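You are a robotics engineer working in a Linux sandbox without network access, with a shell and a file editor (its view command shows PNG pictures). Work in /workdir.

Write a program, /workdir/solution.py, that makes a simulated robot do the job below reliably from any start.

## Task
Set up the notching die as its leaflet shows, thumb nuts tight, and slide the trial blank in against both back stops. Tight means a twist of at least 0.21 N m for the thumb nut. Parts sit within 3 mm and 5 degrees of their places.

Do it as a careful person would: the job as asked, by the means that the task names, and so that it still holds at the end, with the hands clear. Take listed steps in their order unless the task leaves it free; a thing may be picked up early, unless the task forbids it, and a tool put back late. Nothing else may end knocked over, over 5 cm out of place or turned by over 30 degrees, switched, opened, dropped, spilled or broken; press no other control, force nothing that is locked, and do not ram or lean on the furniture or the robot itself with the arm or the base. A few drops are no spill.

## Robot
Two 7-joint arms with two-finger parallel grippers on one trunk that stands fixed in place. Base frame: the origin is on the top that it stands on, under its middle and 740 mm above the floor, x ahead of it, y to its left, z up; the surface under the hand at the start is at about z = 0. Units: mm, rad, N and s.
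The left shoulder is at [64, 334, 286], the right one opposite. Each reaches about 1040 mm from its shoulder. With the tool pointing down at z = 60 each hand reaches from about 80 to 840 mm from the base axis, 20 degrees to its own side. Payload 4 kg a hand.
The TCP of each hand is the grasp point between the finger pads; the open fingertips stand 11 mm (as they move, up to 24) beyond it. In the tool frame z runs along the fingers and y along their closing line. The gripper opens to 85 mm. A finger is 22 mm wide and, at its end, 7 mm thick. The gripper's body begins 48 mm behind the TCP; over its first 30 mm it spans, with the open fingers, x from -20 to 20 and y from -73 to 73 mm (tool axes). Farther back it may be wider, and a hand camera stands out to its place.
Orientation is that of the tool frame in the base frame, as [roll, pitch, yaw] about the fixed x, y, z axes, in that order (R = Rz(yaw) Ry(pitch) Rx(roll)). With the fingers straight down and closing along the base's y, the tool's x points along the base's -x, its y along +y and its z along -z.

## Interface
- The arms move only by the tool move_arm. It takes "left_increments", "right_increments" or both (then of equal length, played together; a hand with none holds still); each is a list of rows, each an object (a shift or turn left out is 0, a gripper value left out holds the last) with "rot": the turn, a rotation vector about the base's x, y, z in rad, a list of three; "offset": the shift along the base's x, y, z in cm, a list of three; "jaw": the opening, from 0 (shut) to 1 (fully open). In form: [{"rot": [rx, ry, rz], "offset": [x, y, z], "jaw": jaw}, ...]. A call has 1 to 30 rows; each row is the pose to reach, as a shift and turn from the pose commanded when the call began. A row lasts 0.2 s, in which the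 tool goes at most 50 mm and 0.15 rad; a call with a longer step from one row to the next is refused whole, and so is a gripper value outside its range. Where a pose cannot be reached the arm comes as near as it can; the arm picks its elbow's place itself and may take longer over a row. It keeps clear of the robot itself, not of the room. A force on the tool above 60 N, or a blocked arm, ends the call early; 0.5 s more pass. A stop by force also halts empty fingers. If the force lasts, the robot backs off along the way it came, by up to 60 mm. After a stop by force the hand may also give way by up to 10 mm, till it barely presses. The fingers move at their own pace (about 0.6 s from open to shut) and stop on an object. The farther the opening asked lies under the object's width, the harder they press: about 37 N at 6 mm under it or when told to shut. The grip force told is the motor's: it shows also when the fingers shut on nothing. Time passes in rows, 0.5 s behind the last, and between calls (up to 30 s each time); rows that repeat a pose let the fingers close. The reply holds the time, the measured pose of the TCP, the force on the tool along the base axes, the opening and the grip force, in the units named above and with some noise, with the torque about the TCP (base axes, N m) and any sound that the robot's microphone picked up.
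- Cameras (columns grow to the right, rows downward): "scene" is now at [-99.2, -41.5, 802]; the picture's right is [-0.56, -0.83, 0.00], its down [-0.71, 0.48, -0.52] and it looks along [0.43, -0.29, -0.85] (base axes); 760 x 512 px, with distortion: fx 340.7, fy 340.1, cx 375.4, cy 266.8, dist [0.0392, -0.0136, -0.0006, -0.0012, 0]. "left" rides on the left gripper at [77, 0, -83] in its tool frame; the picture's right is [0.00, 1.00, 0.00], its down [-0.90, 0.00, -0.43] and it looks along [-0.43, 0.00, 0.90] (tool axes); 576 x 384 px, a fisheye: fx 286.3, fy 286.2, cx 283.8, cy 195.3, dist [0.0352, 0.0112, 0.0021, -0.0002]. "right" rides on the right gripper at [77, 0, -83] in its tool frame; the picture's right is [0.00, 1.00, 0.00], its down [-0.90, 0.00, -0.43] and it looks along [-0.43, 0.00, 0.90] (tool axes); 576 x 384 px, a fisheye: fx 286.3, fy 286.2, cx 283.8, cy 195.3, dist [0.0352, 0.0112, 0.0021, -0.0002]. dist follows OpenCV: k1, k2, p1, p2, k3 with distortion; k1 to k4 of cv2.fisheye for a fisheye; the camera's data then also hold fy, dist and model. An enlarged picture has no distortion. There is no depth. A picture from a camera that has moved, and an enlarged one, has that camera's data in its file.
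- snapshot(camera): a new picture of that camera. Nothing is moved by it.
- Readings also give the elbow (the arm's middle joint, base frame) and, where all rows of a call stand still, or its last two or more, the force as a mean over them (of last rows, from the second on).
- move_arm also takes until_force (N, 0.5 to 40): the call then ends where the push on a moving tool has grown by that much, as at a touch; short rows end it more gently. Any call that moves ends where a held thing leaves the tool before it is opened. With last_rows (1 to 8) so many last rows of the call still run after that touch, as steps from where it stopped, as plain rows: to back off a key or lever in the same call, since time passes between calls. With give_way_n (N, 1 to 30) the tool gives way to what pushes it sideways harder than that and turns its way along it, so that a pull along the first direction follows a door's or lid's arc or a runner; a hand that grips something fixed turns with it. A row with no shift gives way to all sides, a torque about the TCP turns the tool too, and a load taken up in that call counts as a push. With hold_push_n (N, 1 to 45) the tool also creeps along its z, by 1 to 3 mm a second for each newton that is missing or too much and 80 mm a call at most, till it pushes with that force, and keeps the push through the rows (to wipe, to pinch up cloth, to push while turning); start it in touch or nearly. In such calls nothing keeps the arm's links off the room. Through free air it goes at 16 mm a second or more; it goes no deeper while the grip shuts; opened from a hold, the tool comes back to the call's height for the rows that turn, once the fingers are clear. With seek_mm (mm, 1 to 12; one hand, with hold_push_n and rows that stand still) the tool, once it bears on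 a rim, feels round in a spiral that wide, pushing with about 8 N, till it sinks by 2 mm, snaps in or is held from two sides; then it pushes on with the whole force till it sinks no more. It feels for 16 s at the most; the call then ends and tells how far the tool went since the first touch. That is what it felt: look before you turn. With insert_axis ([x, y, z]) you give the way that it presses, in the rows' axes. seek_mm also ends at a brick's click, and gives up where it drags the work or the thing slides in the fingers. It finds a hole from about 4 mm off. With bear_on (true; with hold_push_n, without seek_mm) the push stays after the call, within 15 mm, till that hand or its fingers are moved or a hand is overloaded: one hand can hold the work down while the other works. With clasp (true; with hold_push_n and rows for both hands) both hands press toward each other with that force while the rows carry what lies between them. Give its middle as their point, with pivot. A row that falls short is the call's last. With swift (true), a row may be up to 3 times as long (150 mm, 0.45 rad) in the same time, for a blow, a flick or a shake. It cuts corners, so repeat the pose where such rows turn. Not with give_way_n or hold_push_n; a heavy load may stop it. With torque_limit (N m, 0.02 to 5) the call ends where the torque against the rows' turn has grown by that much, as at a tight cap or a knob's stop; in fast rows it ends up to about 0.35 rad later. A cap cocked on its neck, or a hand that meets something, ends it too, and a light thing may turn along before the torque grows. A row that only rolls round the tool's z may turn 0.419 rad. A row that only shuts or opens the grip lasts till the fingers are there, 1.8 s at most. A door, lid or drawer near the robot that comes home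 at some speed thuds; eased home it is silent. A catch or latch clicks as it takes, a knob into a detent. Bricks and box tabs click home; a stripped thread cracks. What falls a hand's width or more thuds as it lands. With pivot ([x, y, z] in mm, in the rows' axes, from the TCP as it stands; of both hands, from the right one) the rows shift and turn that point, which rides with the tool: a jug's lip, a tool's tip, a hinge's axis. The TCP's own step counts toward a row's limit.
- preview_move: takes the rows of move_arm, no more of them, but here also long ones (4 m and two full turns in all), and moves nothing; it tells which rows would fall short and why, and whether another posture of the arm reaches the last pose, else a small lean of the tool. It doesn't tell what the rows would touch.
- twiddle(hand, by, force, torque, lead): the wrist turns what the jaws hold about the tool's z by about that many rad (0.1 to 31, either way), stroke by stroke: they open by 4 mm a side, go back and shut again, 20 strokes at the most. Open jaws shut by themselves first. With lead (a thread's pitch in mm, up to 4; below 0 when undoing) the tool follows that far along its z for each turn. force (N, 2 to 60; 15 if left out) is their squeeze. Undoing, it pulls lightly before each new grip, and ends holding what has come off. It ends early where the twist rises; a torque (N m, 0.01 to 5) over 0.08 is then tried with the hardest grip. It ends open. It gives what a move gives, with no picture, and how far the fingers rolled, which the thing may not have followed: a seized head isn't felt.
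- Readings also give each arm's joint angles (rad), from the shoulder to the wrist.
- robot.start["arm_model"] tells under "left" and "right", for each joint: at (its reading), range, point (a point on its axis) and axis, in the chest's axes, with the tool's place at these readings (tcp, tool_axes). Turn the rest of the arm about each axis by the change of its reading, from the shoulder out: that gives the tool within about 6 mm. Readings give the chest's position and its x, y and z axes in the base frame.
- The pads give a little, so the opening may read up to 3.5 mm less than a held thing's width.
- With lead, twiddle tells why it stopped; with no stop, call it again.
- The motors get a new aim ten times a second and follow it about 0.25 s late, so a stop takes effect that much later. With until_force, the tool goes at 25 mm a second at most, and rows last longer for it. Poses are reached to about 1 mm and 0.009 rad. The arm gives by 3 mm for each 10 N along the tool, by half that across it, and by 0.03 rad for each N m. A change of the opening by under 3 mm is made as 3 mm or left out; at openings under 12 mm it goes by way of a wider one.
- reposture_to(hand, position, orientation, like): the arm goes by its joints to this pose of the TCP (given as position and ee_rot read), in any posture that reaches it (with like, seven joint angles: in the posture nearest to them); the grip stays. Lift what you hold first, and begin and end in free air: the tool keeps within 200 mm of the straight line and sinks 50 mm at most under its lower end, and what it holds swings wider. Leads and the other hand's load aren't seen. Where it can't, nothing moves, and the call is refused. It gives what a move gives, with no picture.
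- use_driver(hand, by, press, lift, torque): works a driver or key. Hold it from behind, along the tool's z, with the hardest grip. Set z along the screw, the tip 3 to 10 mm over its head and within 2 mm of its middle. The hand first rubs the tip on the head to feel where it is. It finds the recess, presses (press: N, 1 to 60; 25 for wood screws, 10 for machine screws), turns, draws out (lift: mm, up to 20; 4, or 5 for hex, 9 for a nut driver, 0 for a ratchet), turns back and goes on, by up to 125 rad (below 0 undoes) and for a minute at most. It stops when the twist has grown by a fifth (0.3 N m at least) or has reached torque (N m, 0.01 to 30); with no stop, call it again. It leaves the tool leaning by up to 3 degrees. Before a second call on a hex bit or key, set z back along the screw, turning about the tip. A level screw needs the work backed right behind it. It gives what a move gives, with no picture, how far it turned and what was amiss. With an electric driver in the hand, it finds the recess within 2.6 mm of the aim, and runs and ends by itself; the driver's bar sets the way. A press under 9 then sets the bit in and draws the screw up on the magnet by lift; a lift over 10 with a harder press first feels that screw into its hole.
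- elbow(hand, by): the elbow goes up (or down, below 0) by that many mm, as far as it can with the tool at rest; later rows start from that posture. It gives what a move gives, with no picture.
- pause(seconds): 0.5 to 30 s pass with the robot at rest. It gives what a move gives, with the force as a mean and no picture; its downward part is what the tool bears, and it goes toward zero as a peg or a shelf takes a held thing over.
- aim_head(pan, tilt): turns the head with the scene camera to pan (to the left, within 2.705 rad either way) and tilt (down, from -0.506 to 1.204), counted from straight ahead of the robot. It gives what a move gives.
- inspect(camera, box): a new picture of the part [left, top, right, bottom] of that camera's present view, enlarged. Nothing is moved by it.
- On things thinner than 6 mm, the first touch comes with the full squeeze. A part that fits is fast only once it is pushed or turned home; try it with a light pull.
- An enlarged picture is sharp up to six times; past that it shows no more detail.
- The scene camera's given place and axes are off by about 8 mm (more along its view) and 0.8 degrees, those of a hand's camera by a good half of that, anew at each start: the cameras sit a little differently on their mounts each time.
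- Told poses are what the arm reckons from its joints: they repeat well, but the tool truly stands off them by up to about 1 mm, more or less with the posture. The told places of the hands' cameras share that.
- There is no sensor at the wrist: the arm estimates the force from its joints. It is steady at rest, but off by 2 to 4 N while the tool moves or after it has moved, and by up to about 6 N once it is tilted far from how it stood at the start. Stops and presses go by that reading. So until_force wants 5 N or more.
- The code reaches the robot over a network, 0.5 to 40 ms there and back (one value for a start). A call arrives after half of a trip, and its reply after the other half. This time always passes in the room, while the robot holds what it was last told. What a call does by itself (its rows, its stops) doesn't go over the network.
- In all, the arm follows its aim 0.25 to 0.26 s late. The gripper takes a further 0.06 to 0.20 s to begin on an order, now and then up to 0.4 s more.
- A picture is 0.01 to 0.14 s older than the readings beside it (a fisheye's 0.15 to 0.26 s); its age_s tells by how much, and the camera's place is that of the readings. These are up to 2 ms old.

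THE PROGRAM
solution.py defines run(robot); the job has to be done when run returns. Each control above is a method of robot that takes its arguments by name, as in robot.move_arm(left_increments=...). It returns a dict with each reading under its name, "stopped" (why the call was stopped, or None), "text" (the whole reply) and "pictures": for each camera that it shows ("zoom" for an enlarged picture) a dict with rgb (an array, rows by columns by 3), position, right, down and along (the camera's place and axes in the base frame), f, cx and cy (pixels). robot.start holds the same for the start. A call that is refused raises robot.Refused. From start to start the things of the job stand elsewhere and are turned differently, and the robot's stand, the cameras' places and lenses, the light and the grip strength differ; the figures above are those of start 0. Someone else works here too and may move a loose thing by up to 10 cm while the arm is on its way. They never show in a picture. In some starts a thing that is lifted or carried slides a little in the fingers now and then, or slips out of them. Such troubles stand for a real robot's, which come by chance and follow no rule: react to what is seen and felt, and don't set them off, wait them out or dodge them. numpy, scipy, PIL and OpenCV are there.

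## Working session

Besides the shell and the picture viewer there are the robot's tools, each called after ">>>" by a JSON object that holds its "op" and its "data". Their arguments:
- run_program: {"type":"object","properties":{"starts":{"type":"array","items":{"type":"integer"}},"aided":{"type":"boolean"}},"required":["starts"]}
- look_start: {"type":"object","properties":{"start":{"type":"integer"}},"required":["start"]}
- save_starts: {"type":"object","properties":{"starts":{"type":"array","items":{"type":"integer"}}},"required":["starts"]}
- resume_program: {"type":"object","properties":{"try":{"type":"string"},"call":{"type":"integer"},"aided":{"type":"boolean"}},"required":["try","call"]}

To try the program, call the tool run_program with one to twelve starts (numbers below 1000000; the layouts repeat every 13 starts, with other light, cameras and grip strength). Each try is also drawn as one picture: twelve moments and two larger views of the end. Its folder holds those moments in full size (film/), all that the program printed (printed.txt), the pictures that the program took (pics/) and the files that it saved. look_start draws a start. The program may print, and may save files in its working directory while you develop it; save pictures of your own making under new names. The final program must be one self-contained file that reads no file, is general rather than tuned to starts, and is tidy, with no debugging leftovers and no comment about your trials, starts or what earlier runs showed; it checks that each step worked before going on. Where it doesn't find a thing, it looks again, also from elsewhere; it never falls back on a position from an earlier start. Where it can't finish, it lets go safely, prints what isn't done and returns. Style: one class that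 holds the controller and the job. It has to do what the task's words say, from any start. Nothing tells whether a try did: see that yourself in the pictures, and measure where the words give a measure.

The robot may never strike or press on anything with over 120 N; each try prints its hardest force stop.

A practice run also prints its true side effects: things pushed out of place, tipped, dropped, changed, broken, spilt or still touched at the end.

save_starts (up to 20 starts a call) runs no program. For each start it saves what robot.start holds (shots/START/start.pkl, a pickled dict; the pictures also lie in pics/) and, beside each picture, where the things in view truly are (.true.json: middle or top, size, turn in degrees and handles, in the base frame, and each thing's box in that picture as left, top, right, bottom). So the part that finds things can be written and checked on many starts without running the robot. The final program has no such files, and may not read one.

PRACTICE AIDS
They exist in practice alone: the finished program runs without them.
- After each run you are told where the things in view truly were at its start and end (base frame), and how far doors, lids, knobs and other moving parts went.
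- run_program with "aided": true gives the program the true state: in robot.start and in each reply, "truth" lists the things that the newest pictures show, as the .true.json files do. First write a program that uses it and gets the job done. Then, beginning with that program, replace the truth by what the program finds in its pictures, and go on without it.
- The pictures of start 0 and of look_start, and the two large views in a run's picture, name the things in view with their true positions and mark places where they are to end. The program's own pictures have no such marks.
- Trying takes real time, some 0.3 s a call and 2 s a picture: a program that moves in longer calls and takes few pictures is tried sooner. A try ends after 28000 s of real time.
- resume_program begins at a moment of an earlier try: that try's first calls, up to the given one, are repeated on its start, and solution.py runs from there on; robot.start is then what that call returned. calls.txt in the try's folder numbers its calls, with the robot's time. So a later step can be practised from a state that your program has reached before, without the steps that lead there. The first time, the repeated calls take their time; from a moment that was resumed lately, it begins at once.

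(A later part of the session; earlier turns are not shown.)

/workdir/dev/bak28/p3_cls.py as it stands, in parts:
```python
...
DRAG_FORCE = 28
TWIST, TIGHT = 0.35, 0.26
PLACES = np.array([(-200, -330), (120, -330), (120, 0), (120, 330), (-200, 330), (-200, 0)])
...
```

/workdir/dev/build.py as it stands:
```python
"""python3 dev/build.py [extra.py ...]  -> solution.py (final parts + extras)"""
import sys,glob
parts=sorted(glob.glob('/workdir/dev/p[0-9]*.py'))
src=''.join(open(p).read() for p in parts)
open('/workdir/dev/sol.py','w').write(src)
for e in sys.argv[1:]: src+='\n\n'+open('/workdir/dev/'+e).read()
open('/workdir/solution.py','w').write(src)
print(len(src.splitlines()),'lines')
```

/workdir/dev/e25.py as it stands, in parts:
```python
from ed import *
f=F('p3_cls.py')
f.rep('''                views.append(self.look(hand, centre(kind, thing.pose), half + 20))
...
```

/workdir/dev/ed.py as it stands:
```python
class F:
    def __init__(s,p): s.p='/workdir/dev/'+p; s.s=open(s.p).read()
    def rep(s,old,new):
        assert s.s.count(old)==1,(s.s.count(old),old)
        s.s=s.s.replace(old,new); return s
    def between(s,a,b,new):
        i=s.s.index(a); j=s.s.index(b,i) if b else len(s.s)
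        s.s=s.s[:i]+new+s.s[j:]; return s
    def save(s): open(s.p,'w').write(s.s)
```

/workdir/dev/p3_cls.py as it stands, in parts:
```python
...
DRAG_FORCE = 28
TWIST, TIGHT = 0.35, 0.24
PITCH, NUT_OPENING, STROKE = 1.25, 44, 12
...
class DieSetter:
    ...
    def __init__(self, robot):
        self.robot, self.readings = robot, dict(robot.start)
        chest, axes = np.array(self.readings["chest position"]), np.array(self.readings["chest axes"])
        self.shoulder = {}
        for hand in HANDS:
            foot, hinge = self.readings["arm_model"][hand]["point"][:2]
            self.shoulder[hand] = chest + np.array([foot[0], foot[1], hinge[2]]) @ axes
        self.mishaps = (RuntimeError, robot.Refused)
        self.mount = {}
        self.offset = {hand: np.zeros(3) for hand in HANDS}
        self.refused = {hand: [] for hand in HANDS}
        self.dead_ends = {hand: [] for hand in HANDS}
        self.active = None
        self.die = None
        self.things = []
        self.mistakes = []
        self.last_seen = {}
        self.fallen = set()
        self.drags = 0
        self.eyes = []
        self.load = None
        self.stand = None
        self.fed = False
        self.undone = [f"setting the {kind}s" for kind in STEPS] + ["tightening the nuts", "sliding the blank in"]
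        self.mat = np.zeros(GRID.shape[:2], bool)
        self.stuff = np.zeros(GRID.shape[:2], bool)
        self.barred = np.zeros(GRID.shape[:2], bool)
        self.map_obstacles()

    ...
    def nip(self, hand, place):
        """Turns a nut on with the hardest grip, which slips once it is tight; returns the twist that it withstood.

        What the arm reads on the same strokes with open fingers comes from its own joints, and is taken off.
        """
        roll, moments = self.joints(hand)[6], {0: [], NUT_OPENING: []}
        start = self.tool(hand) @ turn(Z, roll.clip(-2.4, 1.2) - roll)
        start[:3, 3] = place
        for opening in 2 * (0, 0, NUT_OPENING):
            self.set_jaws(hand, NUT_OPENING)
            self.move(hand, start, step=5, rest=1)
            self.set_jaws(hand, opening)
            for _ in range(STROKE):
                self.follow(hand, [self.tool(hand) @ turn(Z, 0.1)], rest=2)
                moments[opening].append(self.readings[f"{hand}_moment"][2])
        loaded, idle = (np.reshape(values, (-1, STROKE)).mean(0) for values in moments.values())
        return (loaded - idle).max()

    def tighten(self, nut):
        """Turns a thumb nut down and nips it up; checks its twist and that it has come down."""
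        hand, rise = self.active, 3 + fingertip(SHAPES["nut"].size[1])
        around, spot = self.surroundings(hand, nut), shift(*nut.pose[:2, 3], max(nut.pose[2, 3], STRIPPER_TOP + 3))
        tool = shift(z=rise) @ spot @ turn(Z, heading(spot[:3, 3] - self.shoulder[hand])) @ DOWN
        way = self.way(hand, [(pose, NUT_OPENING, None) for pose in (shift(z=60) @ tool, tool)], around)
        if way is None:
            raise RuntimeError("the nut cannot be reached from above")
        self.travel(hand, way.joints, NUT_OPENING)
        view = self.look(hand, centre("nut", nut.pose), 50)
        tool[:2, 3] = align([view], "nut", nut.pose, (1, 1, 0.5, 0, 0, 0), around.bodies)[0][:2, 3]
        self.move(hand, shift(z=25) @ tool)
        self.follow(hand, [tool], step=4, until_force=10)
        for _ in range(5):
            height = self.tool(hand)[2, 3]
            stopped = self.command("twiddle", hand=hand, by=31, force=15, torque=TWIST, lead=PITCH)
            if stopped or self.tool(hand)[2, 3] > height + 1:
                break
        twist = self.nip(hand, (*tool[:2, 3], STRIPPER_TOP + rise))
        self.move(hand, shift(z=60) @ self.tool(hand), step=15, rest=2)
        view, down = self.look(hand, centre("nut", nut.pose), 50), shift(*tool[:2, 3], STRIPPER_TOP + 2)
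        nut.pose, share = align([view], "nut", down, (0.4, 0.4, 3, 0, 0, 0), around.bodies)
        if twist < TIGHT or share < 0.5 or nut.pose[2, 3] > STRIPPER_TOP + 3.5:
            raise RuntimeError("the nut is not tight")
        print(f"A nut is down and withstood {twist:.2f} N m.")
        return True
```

>>> {"op": "resume_program", "data": {"try": "029_start236", "call": 340, "aided": true}}

```text
start 236: the program ran to its end; ended at 1211 s after 316 calls; force stops 0; side effects: none; picture: runs/041_start236/film.png
truly, at the start (base frame, mm): die insert middle [119.0, 211.0, 7.0], turned 142.0 degrees; die insert middle [167.0, 393.0, 7.0], turned 81.0 degrees; die insert middle [72.0, -125.0, 7.0], turned -156.0 degrees; die insert middle [149.0, 14.0, 7.0], turned 39.0 degrees; back stop middle [237.0, -31.0, 15.0], turned -13.0 degrees; side gauge middle [622.0, 481.0, 4.0], turned 39.0 degrees; stripper bar middle [473.0, 426.0, 5.0], turned -12.0 degrees; back stop middle [376.0, -252.0, 15.0], turned 27.0 degrees; side gauge middle [460.0, -168.0, 4.0], turned 101.0 degrees; stripper bar middle [362.0, -49.0, 5.0], turned 1.0 degrees; trial blank middle [284.0, 467.0, 40.0], turned -60.0 degrees; thumb nut middle [482.0, -53.0, 8.0], turned -48.0 degrees; thumb nut middle [190.0, -54.0, 8.0], turned 88.0 degrees; blank stand middle [297.0, 474.0, 20.0], turned -60.0 degrees; stop holder middle [291.0, -165.0, 9.0], turned -90.0 degrees; die leaflet middle [627.0, 166.0, 133.0], turned -91.0 degrees
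truly, at the end (base frame, mm): die insert middle [274.0, 75.0, 57.0], turned -90.0 degrees; die insert middle [388.0, 265.0, 57.0], turned 90.0 degrees; die insert middle [388.0, 75.0, 57.0], turned -90.0 degrees; die insert middle [273.0, 265.0, 57.0], turned 90.0 degrees; back stop middle [398.0, 210.0, 66.0], turned -103.0 degrees; side gauge middle [331.0, 277.0, 68.0], turned -90.0 degrees; stripper bar middle [331.0, 73.0, 77.0], turned -90.0 degrees; back stop middle [398.0, 130.0, 66.0], turned 147.0 degrees; side gauge middle [331.0, 63.0, 68.0], turned 90.0 degrees; stripper bar middle [331.0, 267.0, 77.0], turned 90.0 degrees; trial blank middle [284.0, 467.0, 40.0], turned -60.0 degrees; thumb nut middle [331.0, 277.0, 89.0], turned 44.0 degrees; thumb nut middle [331.0, 64.0, 97.0], turned 148.0 degrees; blank stand middle [297.0, 474.0, 20.0], turned -60.0 degrees; die leaflet middle [627.0, 166.0, 133.0], turned -91.0 degrees; clamp washer middle [301.0, 628.0, 15.0], turned -90.0 degrees
twiddle {'by': 6.5, 'force': 15, 'torque': 0.35, 'lead': 1.25} None 110.3 [48.0]
[48.0]
[46.0]
[46.0]
[44.0]
dry [17, 18, 20, 18, 14, 15, 15, 19, 16, 8, 14, 19, 20, 22, 22, 25, 23, 16, 15, 6, 4, 16, 16, 9] 0.01
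dry [21, 23, 19, 24, 19, 12, 11, 13, 14, 17, 18, 11, 8, 9, 11, 10, 18, 11, 13, 15, 19, 13, 15, 15] 0.009
net [11, 14, 22, 17, 12, 18, 12, -1, -3, -5, 2, 18, 23, 17, 17, 13, 15, 14, 1, 12, 11, -1, -8, -3]
open [6, 10, 10, 10, 10, 10, 10, 6, 6, 3, 3, 3, 3, 3, 6, 6, 6, 10, 10, 10, 10, 10, 10, 6]
net [23, 15, 17, 9, 23, 18, 16, 20, 20, 15, 12, 14, 26, 24, 38, 27, 29, 27, 19, 27, 20, 14, 15, 9]
open [6, 6, 10, 10, 10, 10, 10, 10, 6, 6, 6, 3, 3, 3, 3, 6, 6, 6, 10, 10, 10, 10, 10, 10]
```

```bash
cd /workdir/dev; python3 - <<'E'
from ed import F
F('p3_cls.py').rep('''        loaded, idle = (np.reshape(values, (-1, STROKE)).mean(0) for values in moments.values())
        return (loaded - idle).max()
''','''        return np.reshape(moments[0], (-1, STROKE)).max(1).mean() - np.mean(moments[NUT_OPENING])
''').rep('TWIST, TIGHT = 0.35, 0.24','TWIST, TIGHT = 0.35, 0.26').rep('''        """Turns a nut on with the hardest grip, which slips once it is tight; returns the twist that it withstood.
''','''        """Turns a nut on with the hardest grip, which slips once it is tight; returns a stroke's peak twist.
''').rep('print(f"A nut is down and withstood {twist:.2f} N m.")','print(f"A nut is down; the twist read {twist:.2f} N m.")').save()
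E
cd ..; python3 dev/build.py dbg.py x10.py
```

```text
2562 lines
```

>>> {"op": "resume_program", "data": {"try": "029_start236", "call": 340, "aided": true}}

```text
start 236: the program ran to its end; ended at 1427 s after 309 calls; force stops 0; side effects: none; picture: runs/042_start236/film.png
truly, at the start (base frame, mm): die insert middle [119.0, 211.0, 7.0], turned 142.0 degrees; die insert middle [167.0, 393.0, 7.0], turned 81.0 degrees; die insert middle [72.0, -125.0, 7.0], turned -156.0 degrees; die insert middle [149.0, 14.0, 7.0], turned 39.0 degrees; back stop middle [237.0, -31.0, 15.0], turned -13.0 degrees; side gauge middle [622.0, 481.0, 4.0], turned 39.0 degrees; stripper bar middle [473.0, 426.0, 5.0], turned -12.0 degrees; back stop middle [376.0, -252.0, 15.0], turned 27.0 degrees; side gauge middle [460.0, -168.0, 4.0], turned 101.0 degrees; stripper bar middle [362.0, -49.0, 5.0], turned 1.0 degrees; trial blank middle [284.0, 467.0, 40.0], turned -60.0 degrees; thumb nut middle [482.0, -53.0, 8.0], turned -48.0 degrees; thumb nut middle [190.0, -54.0, 8.0], turned 88.0 degrees; blank stand middle [297.0, 474.0, 20.0], turned -60.0 degrees; stop holder middle [291.0, -165.0, 9.0], turned -90.0 degrees; die leaflet middle [627.0, 166.0, 133.0], turned -91.0 degrees
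truly, at the end (base frame, mm): die insert middle [274.0, 75.0, 57.0], turned -90.0 degrees; die insert middle [388.0, 265.0, 57.0], turned 90.0 degrees; die insert middle [388.0, 75.0, 57.0], turned -90.0 degrees; die insert middle [273.0, 265.0, 57.0], turned 90.0 degrees; back stop middle [398.0, 210.0, 66.0], turned -103.0 degrees; side gauge middle [331.0, 277.0, 68.0], turned -90.0 degrees; stripper bar middle [331.0, 73.0, 77.0], turned -90.0 degrees; back stop middle [398.0, 130.0, 66.0], turned 147.0 degrees; side gauge middle [331.0, 63.0, 68.0], turned 90.0 degrees; stripper bar middle [331.0, 267.0, 77.0], turned 90.0 degrees; trial blank middle [284.0, 467.0, 40.0], turned -60.0 degrees; thumb nut middle [331.0, 277.0, 89.0], turned 44.0 degrees; thumb nut middle [331.0, 64.0, 89.0], turned 117.0 degrees; stop holder middle [291.0, -165.0, 9.0], turned -90.0 degrees; die leaflet middle [627.0, 166.0, 133.0], turned -91.0 degrees; folded work shirt middle [250.0, -602.0, 29.0], turned -89.0 degrees
nip [(50.0, 82.0)] [(44.0, 82.0)] 0.28 [0.15, 0.08, -0.01, 0.01, 0.27, 0.14, 0.06, 0.1, 0.01, 0.23, 0.16, 0.14]
A nut is down; the twist read 0.28 N m.
nip [(148.0, 89.0)] [(-126.0, 89.0)] 0.12 [-0.04, 0.02, 0.02, 0.06, -0.02, 0.05, 0.04, 0.08, 0.0, 0.02, -0.02, 0.11]
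Trying again, since the nut is not tight.
nip [(120.0, 82.0)] [(117.0, 82.0)] 0.33 [-0.01, 0.15, 0.18, 0.16, 0.07, -0.0, 0.17, 0.28, 0.22, 0.13, 0.16, 0.12]
A nut is down; the twist read 0.33 N m.
```

```bash
cd /workdir/dev; python3 - <<'E'
from ed import F
F('p3_cls.py').rep('TWIST, TIGHT = 0.35, 0.26','TWIST, TIGHT = 0.35, 0.25').rep('self.mishaps = (RuntimeError, robot.Refused)','self.mishaps = (RuntimeError, ValueError, robot.Refused)').save()
E
cd ..; python3 dev/build.py dbg.py
```

```text
2529 lines
```

>>> {"op": "run_program", "data": {"starts": [242,243,244,246,247,248,250,252,254,258]}}

```text
start 242: the program ran to its end; ended at 1785 s after 627 calls; force stops 0; side effects: none; picture: runs/043_start242/film.png
truly, at the start (base frame, mm): die insert middle [171.0, 232.0, 7.0], turned 2.0 degrees; die insert middle [300.0, 370.0, 7.0], turned 166.0 degrees; die insert middle [108.0, -3.0, 7.0], turned 158.0 degrees; die insert middle [378.0, -282.0, 7.0], turned 57.0 degrees; back stop middle [278.0, -54.0, 7.0], turned -64.0 degrees; side gauge middle [441.0, 175.0, 4.0], turned -16.0 degrees; stripper bar middle [181.0, 457.0, 5.0], turned -148.0 degrees; back stop middle [330.0, -147.0, 15.0], turned 53.0 degrees; side gauge middle [105.0, -176.0, 4.0], turned 108.0 degrees; stripper bar middle [426.0, -149.0, 5.0], turned 58.0 degrees; trial blank middle [394.0, 456.0, 40.0], turned -73.0 degrees; thumb nut middle [203.0, 165.0, 8.0], turned 77.0 degrees; thumb nut middle [199.0, 80.0, 8.0], turned 30.0 degrees; blank stand middle [408.0, 460.0, 20.0], turned -73.0 degrees; die leaflet middle [630.0, 170.0, 133.0], turned -90.0 degrees; stop holder middle [250.0, -104.0, 9.0], turned -63.0 degrees
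truly, at the end (base frame, mm): die insert middle [274.0, 265.0, 57.0], turned 90.0 degrees; die insert middle [388.0, 75.0, 57.0], turned -90.0 degrees; die insert middle [274.0, 75.0, 57.0], turned -90.0 degrees; die insert middle [388.0, 265.0, 57.0], turned 90.0 degrees; back stop middle [398.0, 210.0, 66.0], turned -47.0 degrees; side gauge middle [331.0, 277.0, 68.0], turned -90.0 degrees; stripper bar middle [331.0, 74.0, 77.0], turned -90.0 degrees; back stop middle [398.0, 130.0, 66.0], turned -7.0 degrees; side gauge middle [331.0, 63.0, 68.0], turned 90.0 degrees; stripper bar middle [331.0, 267.0, 77.0], turned 90.0 degrees; trial blank middle [310.0, -139.0, 14.0], turned -169.0 degrees; thumb nut middle [331.0, 277.0, 89.0], turned 2.0 degrees; thumb nut middle [331.0, 64.0, 89.0], turned 48.0 degrees; folded work shirt middle [251.0, -628.0, 29.0], turned -96.0 degrees; clamp nut middle [236.0, 685.0, 9.0], turned 90.0 degrees; clamp nut middle [236.0, 625.0, 9.0], turned 90.0 degrees
A nut is down; the twist read 0.44 N m.
A nut is down; the twist read 0.39 N m.
Trying again, since the right arm finds no free way.
Trying again, since the right arm finds no free way.
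Trying again, since the right arm finds no free way.
Trying again, since the right arm finds no free way.
Trying again, since the right arm finds no free way.
Trying again, since the right arm finds no free way.
Trying again, since the right arm finds no free way.
Trying again, since the right arm finds no free way.
Trying again, since the right arm finds no free way.
Stopped, since the right arm finds no free way. Not done: sliding the blank in.

start 243: the program ran to its end; ended at 1626 s after 648 calls; force stops 0; side effects: none; picture: runs/043_start243/film.png
truly, at the start (base frame, mm): die insert middle [175.0, 347.0, 7.0], turned 125.0 degrees; die insert middle [130.0, 503.0, 7.0], turned 115.0 degrees; die insert middle [124.0, 151.0, 7.0], turned 97.0 degrees; die insert middle [208.0, -248.0, 7.0], turned 133.0 degrees; back stop middle [192.0, -91.0, 15.0], turned -151.0 degrees; side gauge middle [551.0, 563.0, 4.0], turned 162.0 degrees; stripper bar middle [453.0, 443.0, 5.0], turned 15.0 degrees; back stop middle [410.0, -262.0, 15.0], turned 51.0 degrees; side gauge middle [489.0, 174.0, 4.0], turned 10.0 degrees; stripper bar middle [434.0, -103.0, 5.0], turned 14.0 degrees; trial blank middle [327.0, 454.0, 40.0], turned -100.0 degrees; thumb nut middle [153.0, 31.0, 8.0], turned -158.0 degrees; thumb nut middle [304.0, -58.0, 8.0], turned 88.0 degrees; blank stand middle [342.0, 452.0, 20.0], turned -100.0 degrees; hairpin strap middle [439.0, 655.0, 6.0], turned -90.0 degrees; hairpin strap middle [371.0, 655.0, 6.0], turned -90.0 degrees
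truly, at the end (base frame, mm): die insert middle [274.0, 75.0, 57.0], turned -90.0 degrees; die insert middle [388.0, 265.0, 57.0], turned 90.0 degrees; die insert middle [274.0, 265.0, 57.0], turned 90.0 degrees; back stop middle [399.0, 210.0, 66.0], turned 144.0 degrees; side gauge middle [331.0, 63.0, 68.0], turned 90.0 degrees; stripper bar middle [332.0, 73.0, 77.0], turned -90.0 degrees; back stop middle [399.0, 130.0, 66.0], turned 106.0 degrees; side gauge middle [331.0, 277.0, 68.0], turned -90.0 degrees; stripper bar middle [331.0, 266.0, 77.0], turned 90.0 degrees; trial blank middle [332.0, 170.0, 65.0], turned -90.0 degrees; thumb nut middle [331.0, 277.0, 89.0], turned -175.0 degrees; thumb nut middle [331.0, 64.0, 89.0], turned 13.0 degrees; folded work shirt middle [250.0, -602.0, 29.0], turned -89.0 degrees; clamp nut middle [236.0, 685.0, 9.0], turned 90.0 degrees; clamp nut middle [236.0, 625.0, 9.0], turned 90.0 degrees; folded work shirt middle [257.0, -599.0, 9.0], turned -91.0 degrees
Trying again, since the gauge slipped.
A nut is down; the twist read 0.39 N m.
A nut is down; the twist read 0.44 N m.
The die is set up and the blank is in.

start 244: the program ran to its end; ended at 2125 s after 809 calls; force stops 0; side effects: none; picture: runs/043_start244/film.png
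truly, at the start (base frame, mm): die insert middle [149.0, 246.0, 7.0], turned 168.0 degrees; die insert middle [502.0, 522.0, 7.0], turned 51.0 degrees; die insert middle [410.0, -169.0, 7.0], turned -114.0 degrees; die insert middle [258.0, -14.0, 7.0], turned 88.0 degrees; back stop middle [201.0, -87.0, 15.0], turned -92.0 degrees; side gauge middle [583.0, 485.0, 4.0], turned -158.0 degrees; stripper bar middle [253.0, 393.0, 5.0], turned 115.0 degrees; back stop middle [268.0, -283.0, 15.0], turned -63.0 degrees; side gauge middle [441.0, -38.0, 4.0], turned -18.0 degrees; stripper bar middle [534.0, -144.0, 5.0], turned 14.0 degrees; trial blank middle [415.0, 406.0, 40.0], turned -90.0 degrees; thumb nut middle [115.0, 58.0, 8.0], turned -82.0 degrees; thumb nut middle [373.0, -105.0, 8.0], turned 108.0 degrees; blank stand middle [430.0, 406.0, 20.0], turned -90.0 degrees; stop holder middle [291.0, -165.0, 9.0], turned -90.0 degrees; die leaflet middle [626.0, 158.0, 133.0], turned -89.0 degrees
truly, at the end (base frame, mm): die insert middle [388.0, 75.0, 57.0], turned -90.0 degrees; die insert middle [274.0, 75.0, 57.0], turned -90.0 degrees; die insert middle [274.0, 265.0, 57.0], turned 90.0 degrees; die insert middle [388.0, 265.0, 57.0], turned 90.0 degrees; back stop middle [399.0, 210.0, 66.0], turned 43.0 degrees; side gauge middle [331.0, 276.0, 68.0], turned -90.0 degrees; stripper bar middle [331.0, 73.0, 77.0], turned -90.0 degrees; back stop middle [399.0, 130.0, 66.0], turned 22.0 degrees; side gauge middle [331.0, 63.0, 68.0], turned 90.0 degrees; stripper bar middle [331.0, 266.0, 77.0], turned 90.0 degrees; trial blank middle [332.0, 170.0, 65.0], turned -90.0 degrees; thumb nut middle [331.0, 277.0, 89.0], turned -130.0 degrees; thumb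 nut middle [331.0, 63.0, 89.0], turned 176.0 degrees; folded work shirt middle [250.0, -602.0, 29.0], turned -89.0 degrees; clamp nut middle [236.0, 685.0, 9.0], turned 90.0 degrees; clamp nut middle [236.0, 625.0, 9.0], turned 90.0 degrees
Trying again, since the insert slipped.
A nut is down; the twist read 0.53 N m.
A nut is down; the twist read 0.47 N m.
Trying again, since the left arm finds no free way.
The die is set up and the blank is in.

start 246: the program ran to its end; ended at 1768 s after 690 calls; force stops 0; side effects: none; picture: runs/043_start246/film.png
truly, at the start (base frame, mm): die insert middle [214.0, 189.0, 7.0], turned -19.0 degrees; die insert middle [119.0, 228.0, 7.0], turned -177.0 degrees; die insert middle [212.0, 71.0, 7.0], turned 111.0 degrees; die insert middle [265.0, -255.0, 7.0], turned 18.0 degrees; back stop middle [172.0, -141.0, 20.0], turned -107.0 degrees; side gauge middle [469.0, 462.0, 4.0], turned -143.0 degrees; stripper bar middle [327.0, 412.0, 5.0], turned -13.0 degrees; back stop middle [447.0, -199.0, 15.0], turned 41.0 degrees; side gauge middle [378.0, -246.0, 4.0], turned 171.0 degrees; stripper bar middle [303.0, -47.0, 5.0], turned 90.0 degrees; trial blank middle [202.0, 452.0, 40.0], turned -77.0 degrees; thumb nut middle [432.0, -48.0, 8.0], turned -137.0 degrees; thumb nut middle [407.0, -135.0, 8.0], turned 166.0 degrees; die leaflet middle [621.0, 97.0, 133.0], turned -90.0 degrees; stop holder middle [166.0, -162.0, 9.0], turned -107.0 degrees; blank stand middle [217.0, 456.0, 20.0], turned -77.0 degrees
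truly, at the end (base frame, mm): die insert middle [274.0, 265.0, 57.0], turned 90.0 degrees; die insert middle [274.0, 75.0, 57.0], turned -90.0 degrees; die insert middle [388.0, 265.0, 57.0], turned 90.0 degrees; die insert middle [388.0, 75.0, 57.0], turned -89.0 degrees; back stop middle [399.0, 130.0, 66.0], turned -105.0 degrees; side gauge middle [331.0, 277.0, 68.0], turned 90.0 degrees; stripper bar middle [331.0, 267.0, 77.0], turned 90.0 degrees; back stop middle [399.0, 210.0, 66.0], turned -18.0 degrees; side gauge middle [331.0, 63.0, 68.0], turned -90.0 degrees; stripper bar middle [331.0, 73.0, 77.0], turned -90.0 degrees; trial blank middle [332.0, 171.0, 65.0], turned -90.0 degrees; thumb nut middle [331.0, 64.0, 89.0], turned -142.0 degrees; thumb nut middle [331.0, 277.0, 89.0], turned -167.0 degrees; folded work shirt middle [250.0, -602.0, 29.0], turned -89.0 degrees; clamp nut middle [236.0, 685.0, 9.0], turned 90.0 degrees; clamp nut middle [236.0, 625.0, 9.0], turned 90.0 degrees
Trying again, since the insert slipped.
Trying again, since the stripper slipped.
A nut is down; the twist read 0.35 N m.
A nut is down; the twist read 0.37 N m.
The die is set up and the blank is in.

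start 247: the program ran to its end; ended at 2469 s after 953 calls; force stops 0; side effects: none; picture: runs/043_start247/film.png
truly, at the start (base frame, mm): die insert middle [57.0, -241.0, 7.0], turned -126.0 degrees; die insert middle [145.0, -406.0, 7.0], turned 179.0 degrees; die insert middle [198.0, -974.0, 7.0], turned 176.0 degrees; die insert middle [438.0, -870.0, 7.0], turned -43.0 degrees; back stop middle [286.0, -801.0, 15.0], turned 131.0 degrees; side gauge middle [554.0, -100.0, 4.0], turned 147.0 degrees; stripper bar middle [520.0, -261.0, 5.0], turned -90.0 degrees; back stop middle [468.0, -963.0, 15.0], turned -60.0 degrees; side gauge middle [160.0, -742.0, 4.0], turned -83.0 degrees; stripper bar middle [351.0, -764.0, 5.0], turned 0.0 degrees; trial blank middle [322.0, -246.0, 40.0], turned -115.0 degrees; thumb nut middle [170.0, -623.0, 8.0], turned 99.0 degrees; thumb nut middle [453.0, -697.0, 8.0], turned -48.0 degrees; hairpin strap middle [439.0, -45.0, 6.0], turned -90.0 degrees; clamping leaflet middle [597.0, 220.0, 133.0], turned -90.0 degrees; hairpin strap middle [371.0, -45.0, 6.0], turned -90.0 degrees
truly, at the end (base frame, mm): die insert middle [388.0, -625.0, 57.0], turned -89.0 degrees; die insert middle [274.0, -435.0, 57.0], turned 90.0 degrees; die insert middle [388.0, -435.0, 57.0], turned 90.0 degrees; die insert middle [274.0, -625.0, 57.0], turned -90.0 degrees; back stop middle [399.0, -490.0, 66.0], turned -169.0 degrees; side gauge middle [332.0, -637.0, 68.0], turned 90.0 degrees; stripper bar middle [332.0, -627.0, 77.0], turned -90.0 degrees; back stop middle [399.0, -569.0, 66.0], turned -45.0 degrees; side gauge middle [332.0, -424.0, 68.0], turned -90.0 degrees; stripper bar middle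 [332.0, -434.0, 77.0], turned 90.0 degrees; trial blank middle [332.0, -531.0, 65.0], turned 90.0 degrees; thumb nut middle [331.0, -636.0, 89.0], turned -37.0 degrees; thumb nut middle [331.0, -423.0, 89.0], turned 59.0 degrees; piercing die middle [256.0, 495.0, 15.0], turned -90.0 degrees
Trying again, since the stop slipped.
Trying again, since the stop slipped.
Trying again, since the stop was not gripped.
solution.py:875: RuntimeWarning: Mean of empty slice.
  x -= pad[pad[:, 2] + height < size[2] / 2, 0].mean()
  ret = ret.dtype.type(ret / rcount)
Trying again, since the stop cannot be reached.
Trying again, since the stripper slipped.
Trying again, since the stripper slipped.
A nut is down; the twist read 0.43 N m.
A nut is down; the twist read 0.38 N m.
The die is set up and the blank is in.

start 248: the program ran to its end; ended at 1678 s after 694 calls; force stops 0; side effects: none; picture: runs/043_start248/film.png
truly, at the start (base frame, mm): die insert middle [159.0, 205.0, 7.0], turned -98.0 degrees; die insert middle [292.0, 548.0, 7.0], turned 17.0 degrees; die insert middle [442.0, -167.0, 7.0], turned 43.0 degrees; die insert middle [430.0, 4.0, 7.0], turned 39.0 degrees; back stop middle [173.0, -43.0, 15.0], turned 85.0 degrees; side gauge middle [566.0, 535.0, 4.0], turned 167.0 degrees; stripper bar middle [423.0, 421.0, 5.0], turned 32.0 degrees; back stop middle [149.0, -210.0, 15.0], turned -100.0 degrees; side gauge middle [89.0, -142.0, 4.0], turned 74.0 degrees; stripper bar middle [182.0, 56.0, 5.0], turned 25.0 degrees; trial blank middle [253.0, 426.0, 40.0], turned -98.0 degrees; thumb nut middle [329.0, -45.0, 8.0], turned 106.0 degrees; thumb nut middle [276.0, -72.0, 8.0], turned 81.0 degrees; die leaflet middle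 [603.0, 149.0, 133.0], turned -87.0 degrees; blank stand middle [268.0, 423.0, 20.0], turned -98.0 degrees; clamp washer middle [301.0, 628.0, 15.0], turned -90.0 degrees
truly, at the end (base frame, mm): die insert middle [274.0, 75.0, 57.0], turned -90.0 degrees; die insert middle [388.0, 75.0, 57.0], turned -90.0 degrees; die insert middle [274.0, 265.0, 57.0], turned 90.0 degrees; die insert middle [388.0, 265.0, 57.0], turned 90.0 degrees; back stop middle [399.0, 130.0, 66.0], turned 172.0 degrees; side gauge middle [331.0, 63.0, 68.0], turned -90.0 degrees; stripper bar middle [332.0, 267.0, 77.0], turned 90.0 degrees; back stop middle [399.0, 210.0, 66.0], turned 48.0 degrees; side gauge middle [331.0, 276.0, 68.0], turned 90.0 degrees; stripper bar middle [331.0, 73.0, 77.0], turned -90.0 degrees; trial blank middle [332.0, 171.0, 65.0], turned -90.0 degrees; thumb nut middle [331.0, 63.0, 89.0], turned -139.0 degrees; thumb nut middle [331.0, 277.0, 89.0], turned 108.0 degrees; folded work shirt middle [250.0, -602.0, 29.0], turned -89.0 degrees; clamp nut middle [236.0, 685.0, 9.0], turned 90.0 degrees; clamp nut middle [236.0, 625.0, 9.0], turned 90.0 degrees
Trying again, since the nut is not tight.
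A nut is down; the twist read 0.28 N m.
A nut is down; the twist read 0.27 N m.
The die is set up and the blank is in.

start 250: the program ran to its end; ended at 1868 s after 692 calls; force stops 0; side effects: none; picture: runs/043_start250/film.png
truly, at the start (base frame, mm): die insert middle [121.0, -219.0, 7.0], turned -142.0 degrees; die insert middle [152.0, -376.0, 7.0], turned -33.0 degrees; die insert middle [116.0, -483.0, 7.0], turned 138.0 degrees; die insert middle [64.0, -762.0, 7.0], turned 167.0 degrees; back stop middle [283.0, -820.0, 15.0], turned -77.0 degrees; side gauge middle [538.0, -235.0, 4.0], turned 155.0 degrees; stripper bar middle [407.0, -340.0, 5.0], turned 162.0 degrees; side gauge middle [432.0, -746.0, 4.0], turned -168.0 degrees; stripper bar middle [353.0, -843.0, 5.0], turned -1.0 degrees; trial blank middle [276.0, -300.0, 40.0], turned -75.0 degrees; thumb nut middle [189.0, -742.0, 8.0], turned 58.0 degrees; thumb nut middle [135.0, -824.0, 8.0], turned 120.0 degrees; clamping leaflet middle [547.0, 170.0, 133.0], turned -90.0 degrees; hairpin strap middle [389.0, -95.0, 6.0], turned -90.0 degrees; hairpin strap middle [321.0, -95.0, 6.0], turned -90.0 degrees; clamp washer middle [251.0, -68.0, 15.0], turned -90.0 degrees
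truly, at the end (base frame, mm): die insert middle [339.0, -675.0, 57.0], turned -90.0 degrees; die insert middle [339.0, -485.0, 57.0], turned 90.0 degrees; die insert middle [224.0, -485.0, 57.0], turned 90.0 degrees; die insert middle [225.0, -675.0, 57.0], turned -90.0 degrees; back stop middle [349.0, -540.0, 66.0], turned -138.0 degrees; side gauge middle [282.0, -687.0, 68.0], turned 90.0 degrees; stripper bar middle [282.0, -483.0, 77.0], turned 90.0 degrees; back stop middle [349.0, -619.0, 66.0], turned -169.0 degrees; side gauge middle [282.0, -473.0, 68.0], turned -90.0 degrees; stripper bar middle [282.0, -677.0, 77.0], turned -90.0 degrees; trial blank middle [282.0, -581.0, 65.0], turned -90.0 degrees; thumb nut middle [281.0, -473.0, 89.0], turned 108.0 degrees; thumb nut middle [281.0, -686.0, 89.0], turned 111.0 degrees; piercing die middle [206.0, 445.0, 15.0], turned -90.0 degrees
Trying again, since the insert is not seen in the fingers.
A nut is down; the twist read 0.30 N m.
A nut is down; the twist read 0.34 N m.
The die is set up and the blank is in.

start 252: the program ran to its end; ended at 1530 s after 638 calls; force stops 0; side effects: none; picture: runs/043_start252/film.png
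truly, at the start (base frame, mm): die insert middle [214.0, -504.0, 7.0], turned 0.0 degrees; die insert middle [403.0, -148.0, 7.0], turned 4.0 degrees; die insert middle [194.0, -429.0, 7.0], turned -161.0 degrees; die insert middle [186.0, -639.0, 7.0], turned 142.0 degrees; back stop middle [212.0, -742.0, 15.0], turned -39.0 degrees; side gauge middle [636.0, -250.0, 4.0], turned 36.0 degrees; stripper bar middle [197.0, -306.0, 5.0], turned 92.0 degrees; back stop middle [104.0, -900.0, 15.0], turned -130.0 degrees; side gauge middle [461.0, -870.0, 4.0], turned -105.0 degrees; stripper bar middle [73.0, -753.0, 5.0], turned 69.0 degrees; trial blank middle [341.0, -251.0, 40.0], turned -95.0 degrees; thumb nut middle [272.0, -704.0, 8.0], turned 75.0 degrees; thumb nut middle [256.0, -767.0, 8.0], turned 71.0 degrees; stop holder middle [291.0, -865.0, 9.0], turned -90.0 degrees; hairpin strap middle [439.0, -45.0, 6.0], turned -90.0 degrees; hairpin strap middle [371.0, -45.0, 6.0], turned -90.0 degrees
truly, at the end (base frame, mm): die insert middle [274.0, -625.0, 57.0], turned -90.0 degrees; die insert middle [389.0, -625.0, 57.0], turned -90.0 degrees; die insert middle [274.0, -435.0, 57.0], turned 91.0 degrees; die insert middle [388.0, -435.0, 57.0], turned 90.0 degrees; back stop middle [399.0, -490.0, 66.0], turned -101.0 degrees; side gauge middle [332.0, -423.0, 68.0], turned -90.0 degrees; stripper bar middle [331.0, -627.0, 77.0], turned -90.0 degrees; back stop middle [399.0, -570.0, 66.0], turned -41.0 degrees; side gauge middle [332.0, -636.0, 68.0], turned -90.0 degrees; stripper bar middle [331.0, -433.0, 77.0], turned 90.0 degrees; trial blank middle [332.0, -530.0, 65.0], turned 90.0 degrees; thumb nut middle [331.0, -423.0, 89.0], turned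 89.0 degrees; thumb nut middle [331.0, -636.0, 89.0], turned 55.0 degrees; piercing die middle [256.0, 495.0, 15.0], turned -90.0 degrees
A nut is down; the twist read 0.46 N m.
A nut is down; the twist read 0.47 N m.
The die is set up and the blank is in.

start 254: the program ran to its end; ended at 1573 s after 630 calls; force stops 1, the hardest at 60 N; side effects: none; picture: runs/043_start254/film.png
truly, at the start (base frame, mm): die insert middle [218.0, -514.0, 7.0], turned 58.0 degrees; die insert middle [48.0, -441.0, 7.0], turned -150.0 degrees; die insert middle [195.0, -627.0, 7.0], turned 74.0 degrees; die insert middle [149.0, -454.0, 7.0], turned 43.0 degrees; back stop middle [223.0, -787.0, 7.0], turned 97.0 degrees; side gauge middle [438.0, -156.0, 4.0], turned 81.0 degrees; stripper bar middle [534.0, -252.0, 5.0], turned 111.0 degrees; back stop middle [79.0, -822.0, 15.0], turned -4.0 degrees; side gauge middle [379.0, -969.0, 4.0], turned -158.0 degrees; stripper bar middle [459.0, -622.0, 5.0], turned -166.0 degrees; trial blank middle [250.0, -241.0, 40.0], turned -64.0 degrees; thumb nut middle [442.0, -746.0, 8.0], turned 52.0 degrees; thumb nut middle [242.0, -717.0, 8.0], turned -126.0 degrees; hairpin strap middle [439.0, -45.0, 6.0], turned -90.0 degrees; hairpin strap middle [371.0, -45.0, 6.0], turned -90.0 degrees; clamp washer middle [301.0, -72.0, 15.0], turned -90.0 degrees
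truly, at the end (base frame, mm): die insert middle [388.0, -435.0, 57.0], turned 90.0 degrees; die insert middle [388.0, -625.0, 57.0], turned -90.0 degrees; die insert middle [274.0, -625.0, 57.0], turned -90.0 degrees; die insert middle [274.0, -435.0, 57.0], turned 90.0 degrees; back stop middle [399.0, -570.0, 66.0], turned -13.0 degrees; side gauge middle [331.0, -637.0, 68.0], turned -90.0 degrees; stripper bar middle [331.0, -433.0, 77.0], turned 90.0 degrees; back stop middle [399.0, -490.0, 66.0], turned 111.0 degrees; side gauge middle [331.0, -424.0, 68.0], turned 90.0 degrees; stripper bar middle [332.0, -626.0, 77.0], turned -90.0 degrees; trial blank middle [332.0, -530.0, 65.0], turned -90.0 degrees; thumb nut middle [331.0, -637.0, 89.0], turned 107.0 degrees; thumb nut middle [331.0, -423.0, 89.0], turned -98.0 degrees; stop holder middle [272.0, -824.0, 9.0], turned -85.0 degrees; piercing die middle [256.0, 495.0, 15.0], turned -90.0 degrees
A nut is down; the twist read 0.32 N m.
A nut is down; the twist read 0.28 N m.
The die is set up and the blank is in.

start 258: the program ran to its end; ended at 1791 s after 667 calls; force stops 0; side effects: none; picture: runs/043_start258/film.png
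truly, at the start (base frame, mm): die insert middle [460.0, -266.0, 7.0], turned 138.0 degrees; die insert middle [232.0, -48.0, 7.0], turned -6.0 degrees; die insert middle [216.0, -355.0, 7.0], turned -134.0 degrees; die insert middle [195.0, -646.0, 7.0], turned 43.0 degrees; back stop middle [225.0, -777.0, 20.0], turned -59.0 degrees; side gauge middle [599.0, -141.0, 4.0], turned 54.0 degrees; stripper bar middle [362.0, -141.0, 5.0], turned -3.0 degrees; back stop middle [317.0, -873.0, 15.0], turned 104.0 degrees; side gauge middle [421.0, -814.0, 4.0], turned 6.0 degrees; stripper bar middle [449.0, -475.0, 5.0], turned 17.0 degrees; trial blank middle [223.0, -192.0, 40.0], turned -126.0 degrees; thumb nut middle [357.0, -707.0, 8.0], turned 104.0 degrees; thumb nut middle [421.0, -600.0, 8.0], turned 101.0 degrees; hairpin strap middle [439.0, 55.0, 6.0], turned -90.0 degrees; die leaflet middle [619.0, -444.0, 133.0], turned -87.0 degrees; hairpin strap middle [371.0, 55.0, 6.0], turned -90.0 degrees
truly, at the end (base frame, mm): die insert middle [274.0, -525.0, 57.0], turned -90.0 degrees; die insert middle [274.0, -335.0, 57.0], turned 90.0 degrees; die insert middle [388.0, -335.0, 57.0], turned 90.0 degrees; die insert middle [388.0, -525.0, 57.0], turned -90.0 degrees; back stop middle [399.0, -390.0, 66.0], turned 91.0 degrees; side gauge middle [332.0, -323.0, 68.0], turned -90.0 degrees; stripper bar middle [331.0, -527.0, 77.0], turned -90.0 degrees; back stop middle [399.0, -470.0, 66.0], turned 136.0 degrees; side gauge middle [332.0, -537.0, 68.0], turned 90.0 degrees; stripper bar middle [331.0, -333.0, 77.0], turned 90.0 degrees; trial blank middle [331.0, -430.0, 65.0], turned -90.0 degrees; thumb nut middle [331.0, -536.0, 89.0], turned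 128.0 degrees; thumb nut middle [331.0, -323.0, 89.0], turned 126.0 degrees; piercing die middle [256.0, 595.0, 15.0], turned -90.0 degrees; stop holder middle [237.0, -795.0, 9.0], turned -59.0 degrees
A nut is down; the twist read 0.40 N m.
A nut is down; the twist read 0.32 N m.
The die is set up and the blank is in.
```

```bash
cd /workdir; n=$(grep -n "STATE state_blank" runs/043_start242/trace.txt | cut -d: -f1); tail -n +$n runs/043_start242/trace.txt | grep -v "inspect\|  view\|pause" | sed 's/F=\[[^]]*\]//' | cut -c1-210 | head -70
```

```text
STATE state_blank after call 572
>> see_blank
>> find blank
<< find [([394.0, 456.0, 40.0], 1.0)]
#573 t=1427.0 reposture_to r n=0 p=[330.7, 345.3, 227.5]  o=44.4 q=[1.22, 0.69, -0.03, 1.3, 0.22, 0.58, -0.34]   
#574 t=1428.4 move_arm r n=2 p=[329.5, 345.2, 227.4]  o=85.0 q=[1.22, 0.69, -0.02, 1.3, 0.23, 0.57, -0.34]   
#576 t=1433.3 reposture_to r n=0 p=[331.5, 345.7, 367.2]  o=85.0 q=[1.23, 0.61, -0.01, 0.99, 0.14, 0.96, -0.23]   
#577 t=1436.4 reposture_to r n=0 p=[653.3, -188.9, 360.7]  o=85.0 q=[0.28, 0.44, 0.01, 1.2, 0.08, 1.11, -0.26]   
#578 t=1439.5 reposture_to r n=0 p=[422.2, -644.2, 354.7]  o=85.0 q=[-0.66, 0.25, 0.03, 1.43, 0.03, 1.26, -0.29]   
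#579 t=1442.6 reposture_to r n=0 p=[32.6, -672.6, 348.8]  o=85.0 q=[-1.55, 0.08, 0.12, 1.65, -0.01, 1.42, -0.33]   
#580 t=1443.5 move_arm r n=2 p=[34.5, -673.7, 348.8]  o=85.0 q=[-1.54, 0.08, 0.11, 1.64, -0.01, 1.42, -0.33]   
#581 t=1447.3 reposture_to l n=0 p=[393.2, 454.5, 267.4]  o=84.7 q=[-0.37, 0.16, -0.01, 1.82, 0.0, 1.16, -2.78]   
#582 t=1448.2 move_arm l n=2 p=[392.0, 455.7, 268.4]  o=84.7 q=[-0.38, 0.16, -0.01, 1.82, 0.0, 1.17, -2.78]   
<< see_blank [393.6, 456.4, 40.5] yaw 16.5 tilt 0.0
>> plan_pinch blank [393.6, 456.4, 40.5] yaw 16.5 tilt 0.0
<< plan_pinch ('left', 'tip [-39.0, 14.0, -0.0] dir -45 roll 1', 6.89)
>> pinch blank [393.6, 456.4, 40.5] yaw 16.5 tilt 0.0 
#584 t=1481.0 reposture_to l n=0 p=[280.0, 451.2, 141.0]  o=84.7 q=[-1.06, 0.61, -0.0, 2.02, -0.46, 1.24, -0.54]   
#585 t=1488.1 reposture_to l n=0 p=[273.6, 499.7, 125.9]  o=84.7 q=[-1.74, 1.07, 0.0, 2.23, -0.93, 1.31, 1.7]   
#586 t=1489.0 move_arm l n=2 p=[273.0, 500.8, 126.9]  o=58.1 q=[-1.74, 1.06, 0.0, 2.22, -0.92, 1.31, 1.69]   
#588 t=1491.2 move_arm l n=8 p=[274.3, 500.6, 65.6]  o=58.1 q=[-1.74, 1.24, 0.0, 2.15, -0.95, 1.25, 1.77]   
#590 t=1494.9 move_arm l n=15 p=[332.3, 468.5, 66.5]  o=58.1 q=[-1.65, 1.28, -0.11, 2.26, -1.14, 1.13, 1.88]   
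#591 t=1496.2 move_arm l n=1 p=[332.2, 468.7, 66.0]  o=0.7 q=[-1.65, 1.28, -0.11, 2.26, -1.14, 1.12, 1.88]   
#592 t=1498.8 move_arm l n=10 p=[333.2, 468.9, 127.2]  o=0.7 q=[-1.66, 1.1, -0.12, 2.34, -1.12, 1.17, 1.79]   
>> hand_over
>> plan_handing left right
<< plan_handing ('tip [-34.0, 0.0, 0.0] dir 0 roll -1', 6.15)
#593 t=1530.0 reposture_to l n=0 p=[331.6, 468.3, 186.3]  o=0.7 q=[-1.56, 0.9, 0.0, 2.39, -1.11, 1.34, 1.7]   
#594 t=1533.0 reposture_to l n=0 p=[438.4, 247.8, 206.5]  o=0.7 q=[-0.65, 0.88, -0.01, 2.16, -1.23, 1.48, 1.47]   
#595 t=1536.0 reposture_to l n=0 p=[315.5, -59.3, 260.9]  o=0.7 q=[0.26, 0.87, -0.04, 1.93, -1.34, 1.62, 1.24]   
#596 t=1537.0 move_arm l n=2 p=[315.5, -57.7, 260.0]  o=0.7 q=[0.26, 0.88, -0.04, 1.92, -1.33, 1.63, 1.23]   
>> see_held_blank 
#597 t=1540.5 reposture_to r n=0 p=[325.4, -481.8, 417.1]  o=85.0 q=[-0.56, -0.12, 0.06, 1.63, -0.09, 1.5, 0.13]   
#598 t=1543.7 reposture_to r n=0 p=[266.7, -175.5, 476.6]  o=85.0 q=[0.42, -0.3, -0.0, 1.6, -0.18, 1.6, 0.59]   
#599 t=1544.6 move_arm r n=2 p=[267.1, -176.2, 476.3]  o=85.0 q=[0.42, -0.3, -0.0, 1.6, -0.18, 1.6, 0.6]   
>> measure_grip 
<< measure_grip ('[-33.7, -298.4, 261.4] yaw -74.3 tilt 0.2', 'tip [-46.0, 19.0, 0.0] dir -46 roll 1')
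<< see_held_blank ('[297.4, -127.3, 259.0] yaw -74.3 tilt 0.2', 'tip [-46.0, 19.0, 0.0] dir -46 roll 1')
#601 t=1546.7 reposture_to r n=0 p=[268.6, -176.8, 535.6]  o=85.0 q=[0.42, -0.25, 0.0, 1.37, -0.18, 1.78, 0.57]   
#602 t=1550.1 reposture_to r n=0 p=[327.3, -218.2, 260.2]  o=85.0 q=[-0.51, 0.85, -0.02, 2.04, -0.83, 1.73, 1.38]   
#603 t=1551.1 move_arm r n=2 p=[326.4, -218.3, 260.2]  o=44.1 q=[-0.51, 0.85, -0.02, 2.04, -0.82, 1.74, 1.37]   
#604 t=1552.0 move_arm r n=2 p=[325.5, -225.0, 259.1]  o=44.1 q=[-0.52, 0.85, -0.02, 2.03, -0.81, 1.74, 1.38]   
#605 t=1554.6 move_arm r n=10 p=[314.1, -182.9, 259.0]  o=44.1 q=[-0.46, 0.84, -0.05, 2.12, -0.87, 1.66, 1.41]   
#606 t=1555.9 move_arm r n=1 p=[314.1, -182.8, 258.9]  o=0.7 q=[-0.46, 0.84, -0.05, 2.12, -0.87, 1.66, 1.41]   
#607 t=1557.0 move_arm l n=1 p=[315.5, -57.7, 260.0]  o=44.1 q=[0.26, 0.87, -0.04, 1.92, -1.33, 1.63, 1.23]   
#608 t=1558.8 move_arm l n=6 p=[346.2, -5.5, 260.2]  o=44.1 q=[0.15, 0.89, 0.0, 1.86, -1.22, 1.71, 1.2]   
>> feed 
#609 t=1568.8 reposture_to l n=0 p=[391.3, 396.5, 263.9]  o=44.1 q=[-0.76, 0.48, 0.0, 1.76, -0.61, 1.57, 1.21]   
#610 t=1571.8 reposture_to l n=0 p=[31.6, 673.4, 350.1]  o=44.1 q=[-1.58, 0.08, 0.09, 1.64, -0.0, 1.42, 1.22]   
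#611 t=1572.8 move_arm l n=2 p=[32.7, 672.9, 349.2]  o=44.1 q=[-1.57, 0.08, 0.09, 1.65, -0.0, 1.42, 1.22]   
<< FAIL feed the right arm finds no free way
>> recover
>> feed 
<< FAIL feed the right arm finds no free way
>> recover
>> feed 
<< FAIL feed the right arm finds no free way
>> recover
>> feed 
<< FAIL feed the right arm finds no free way
>> recover
>> feed 
<< FAIL feed the right arm finds no free way
>> recover
>> feed 
<< FAIL feed the right arm finds no free way
>> recover
>> feed 
<< FAIL feed the right arm finds no free way
>> recover
```

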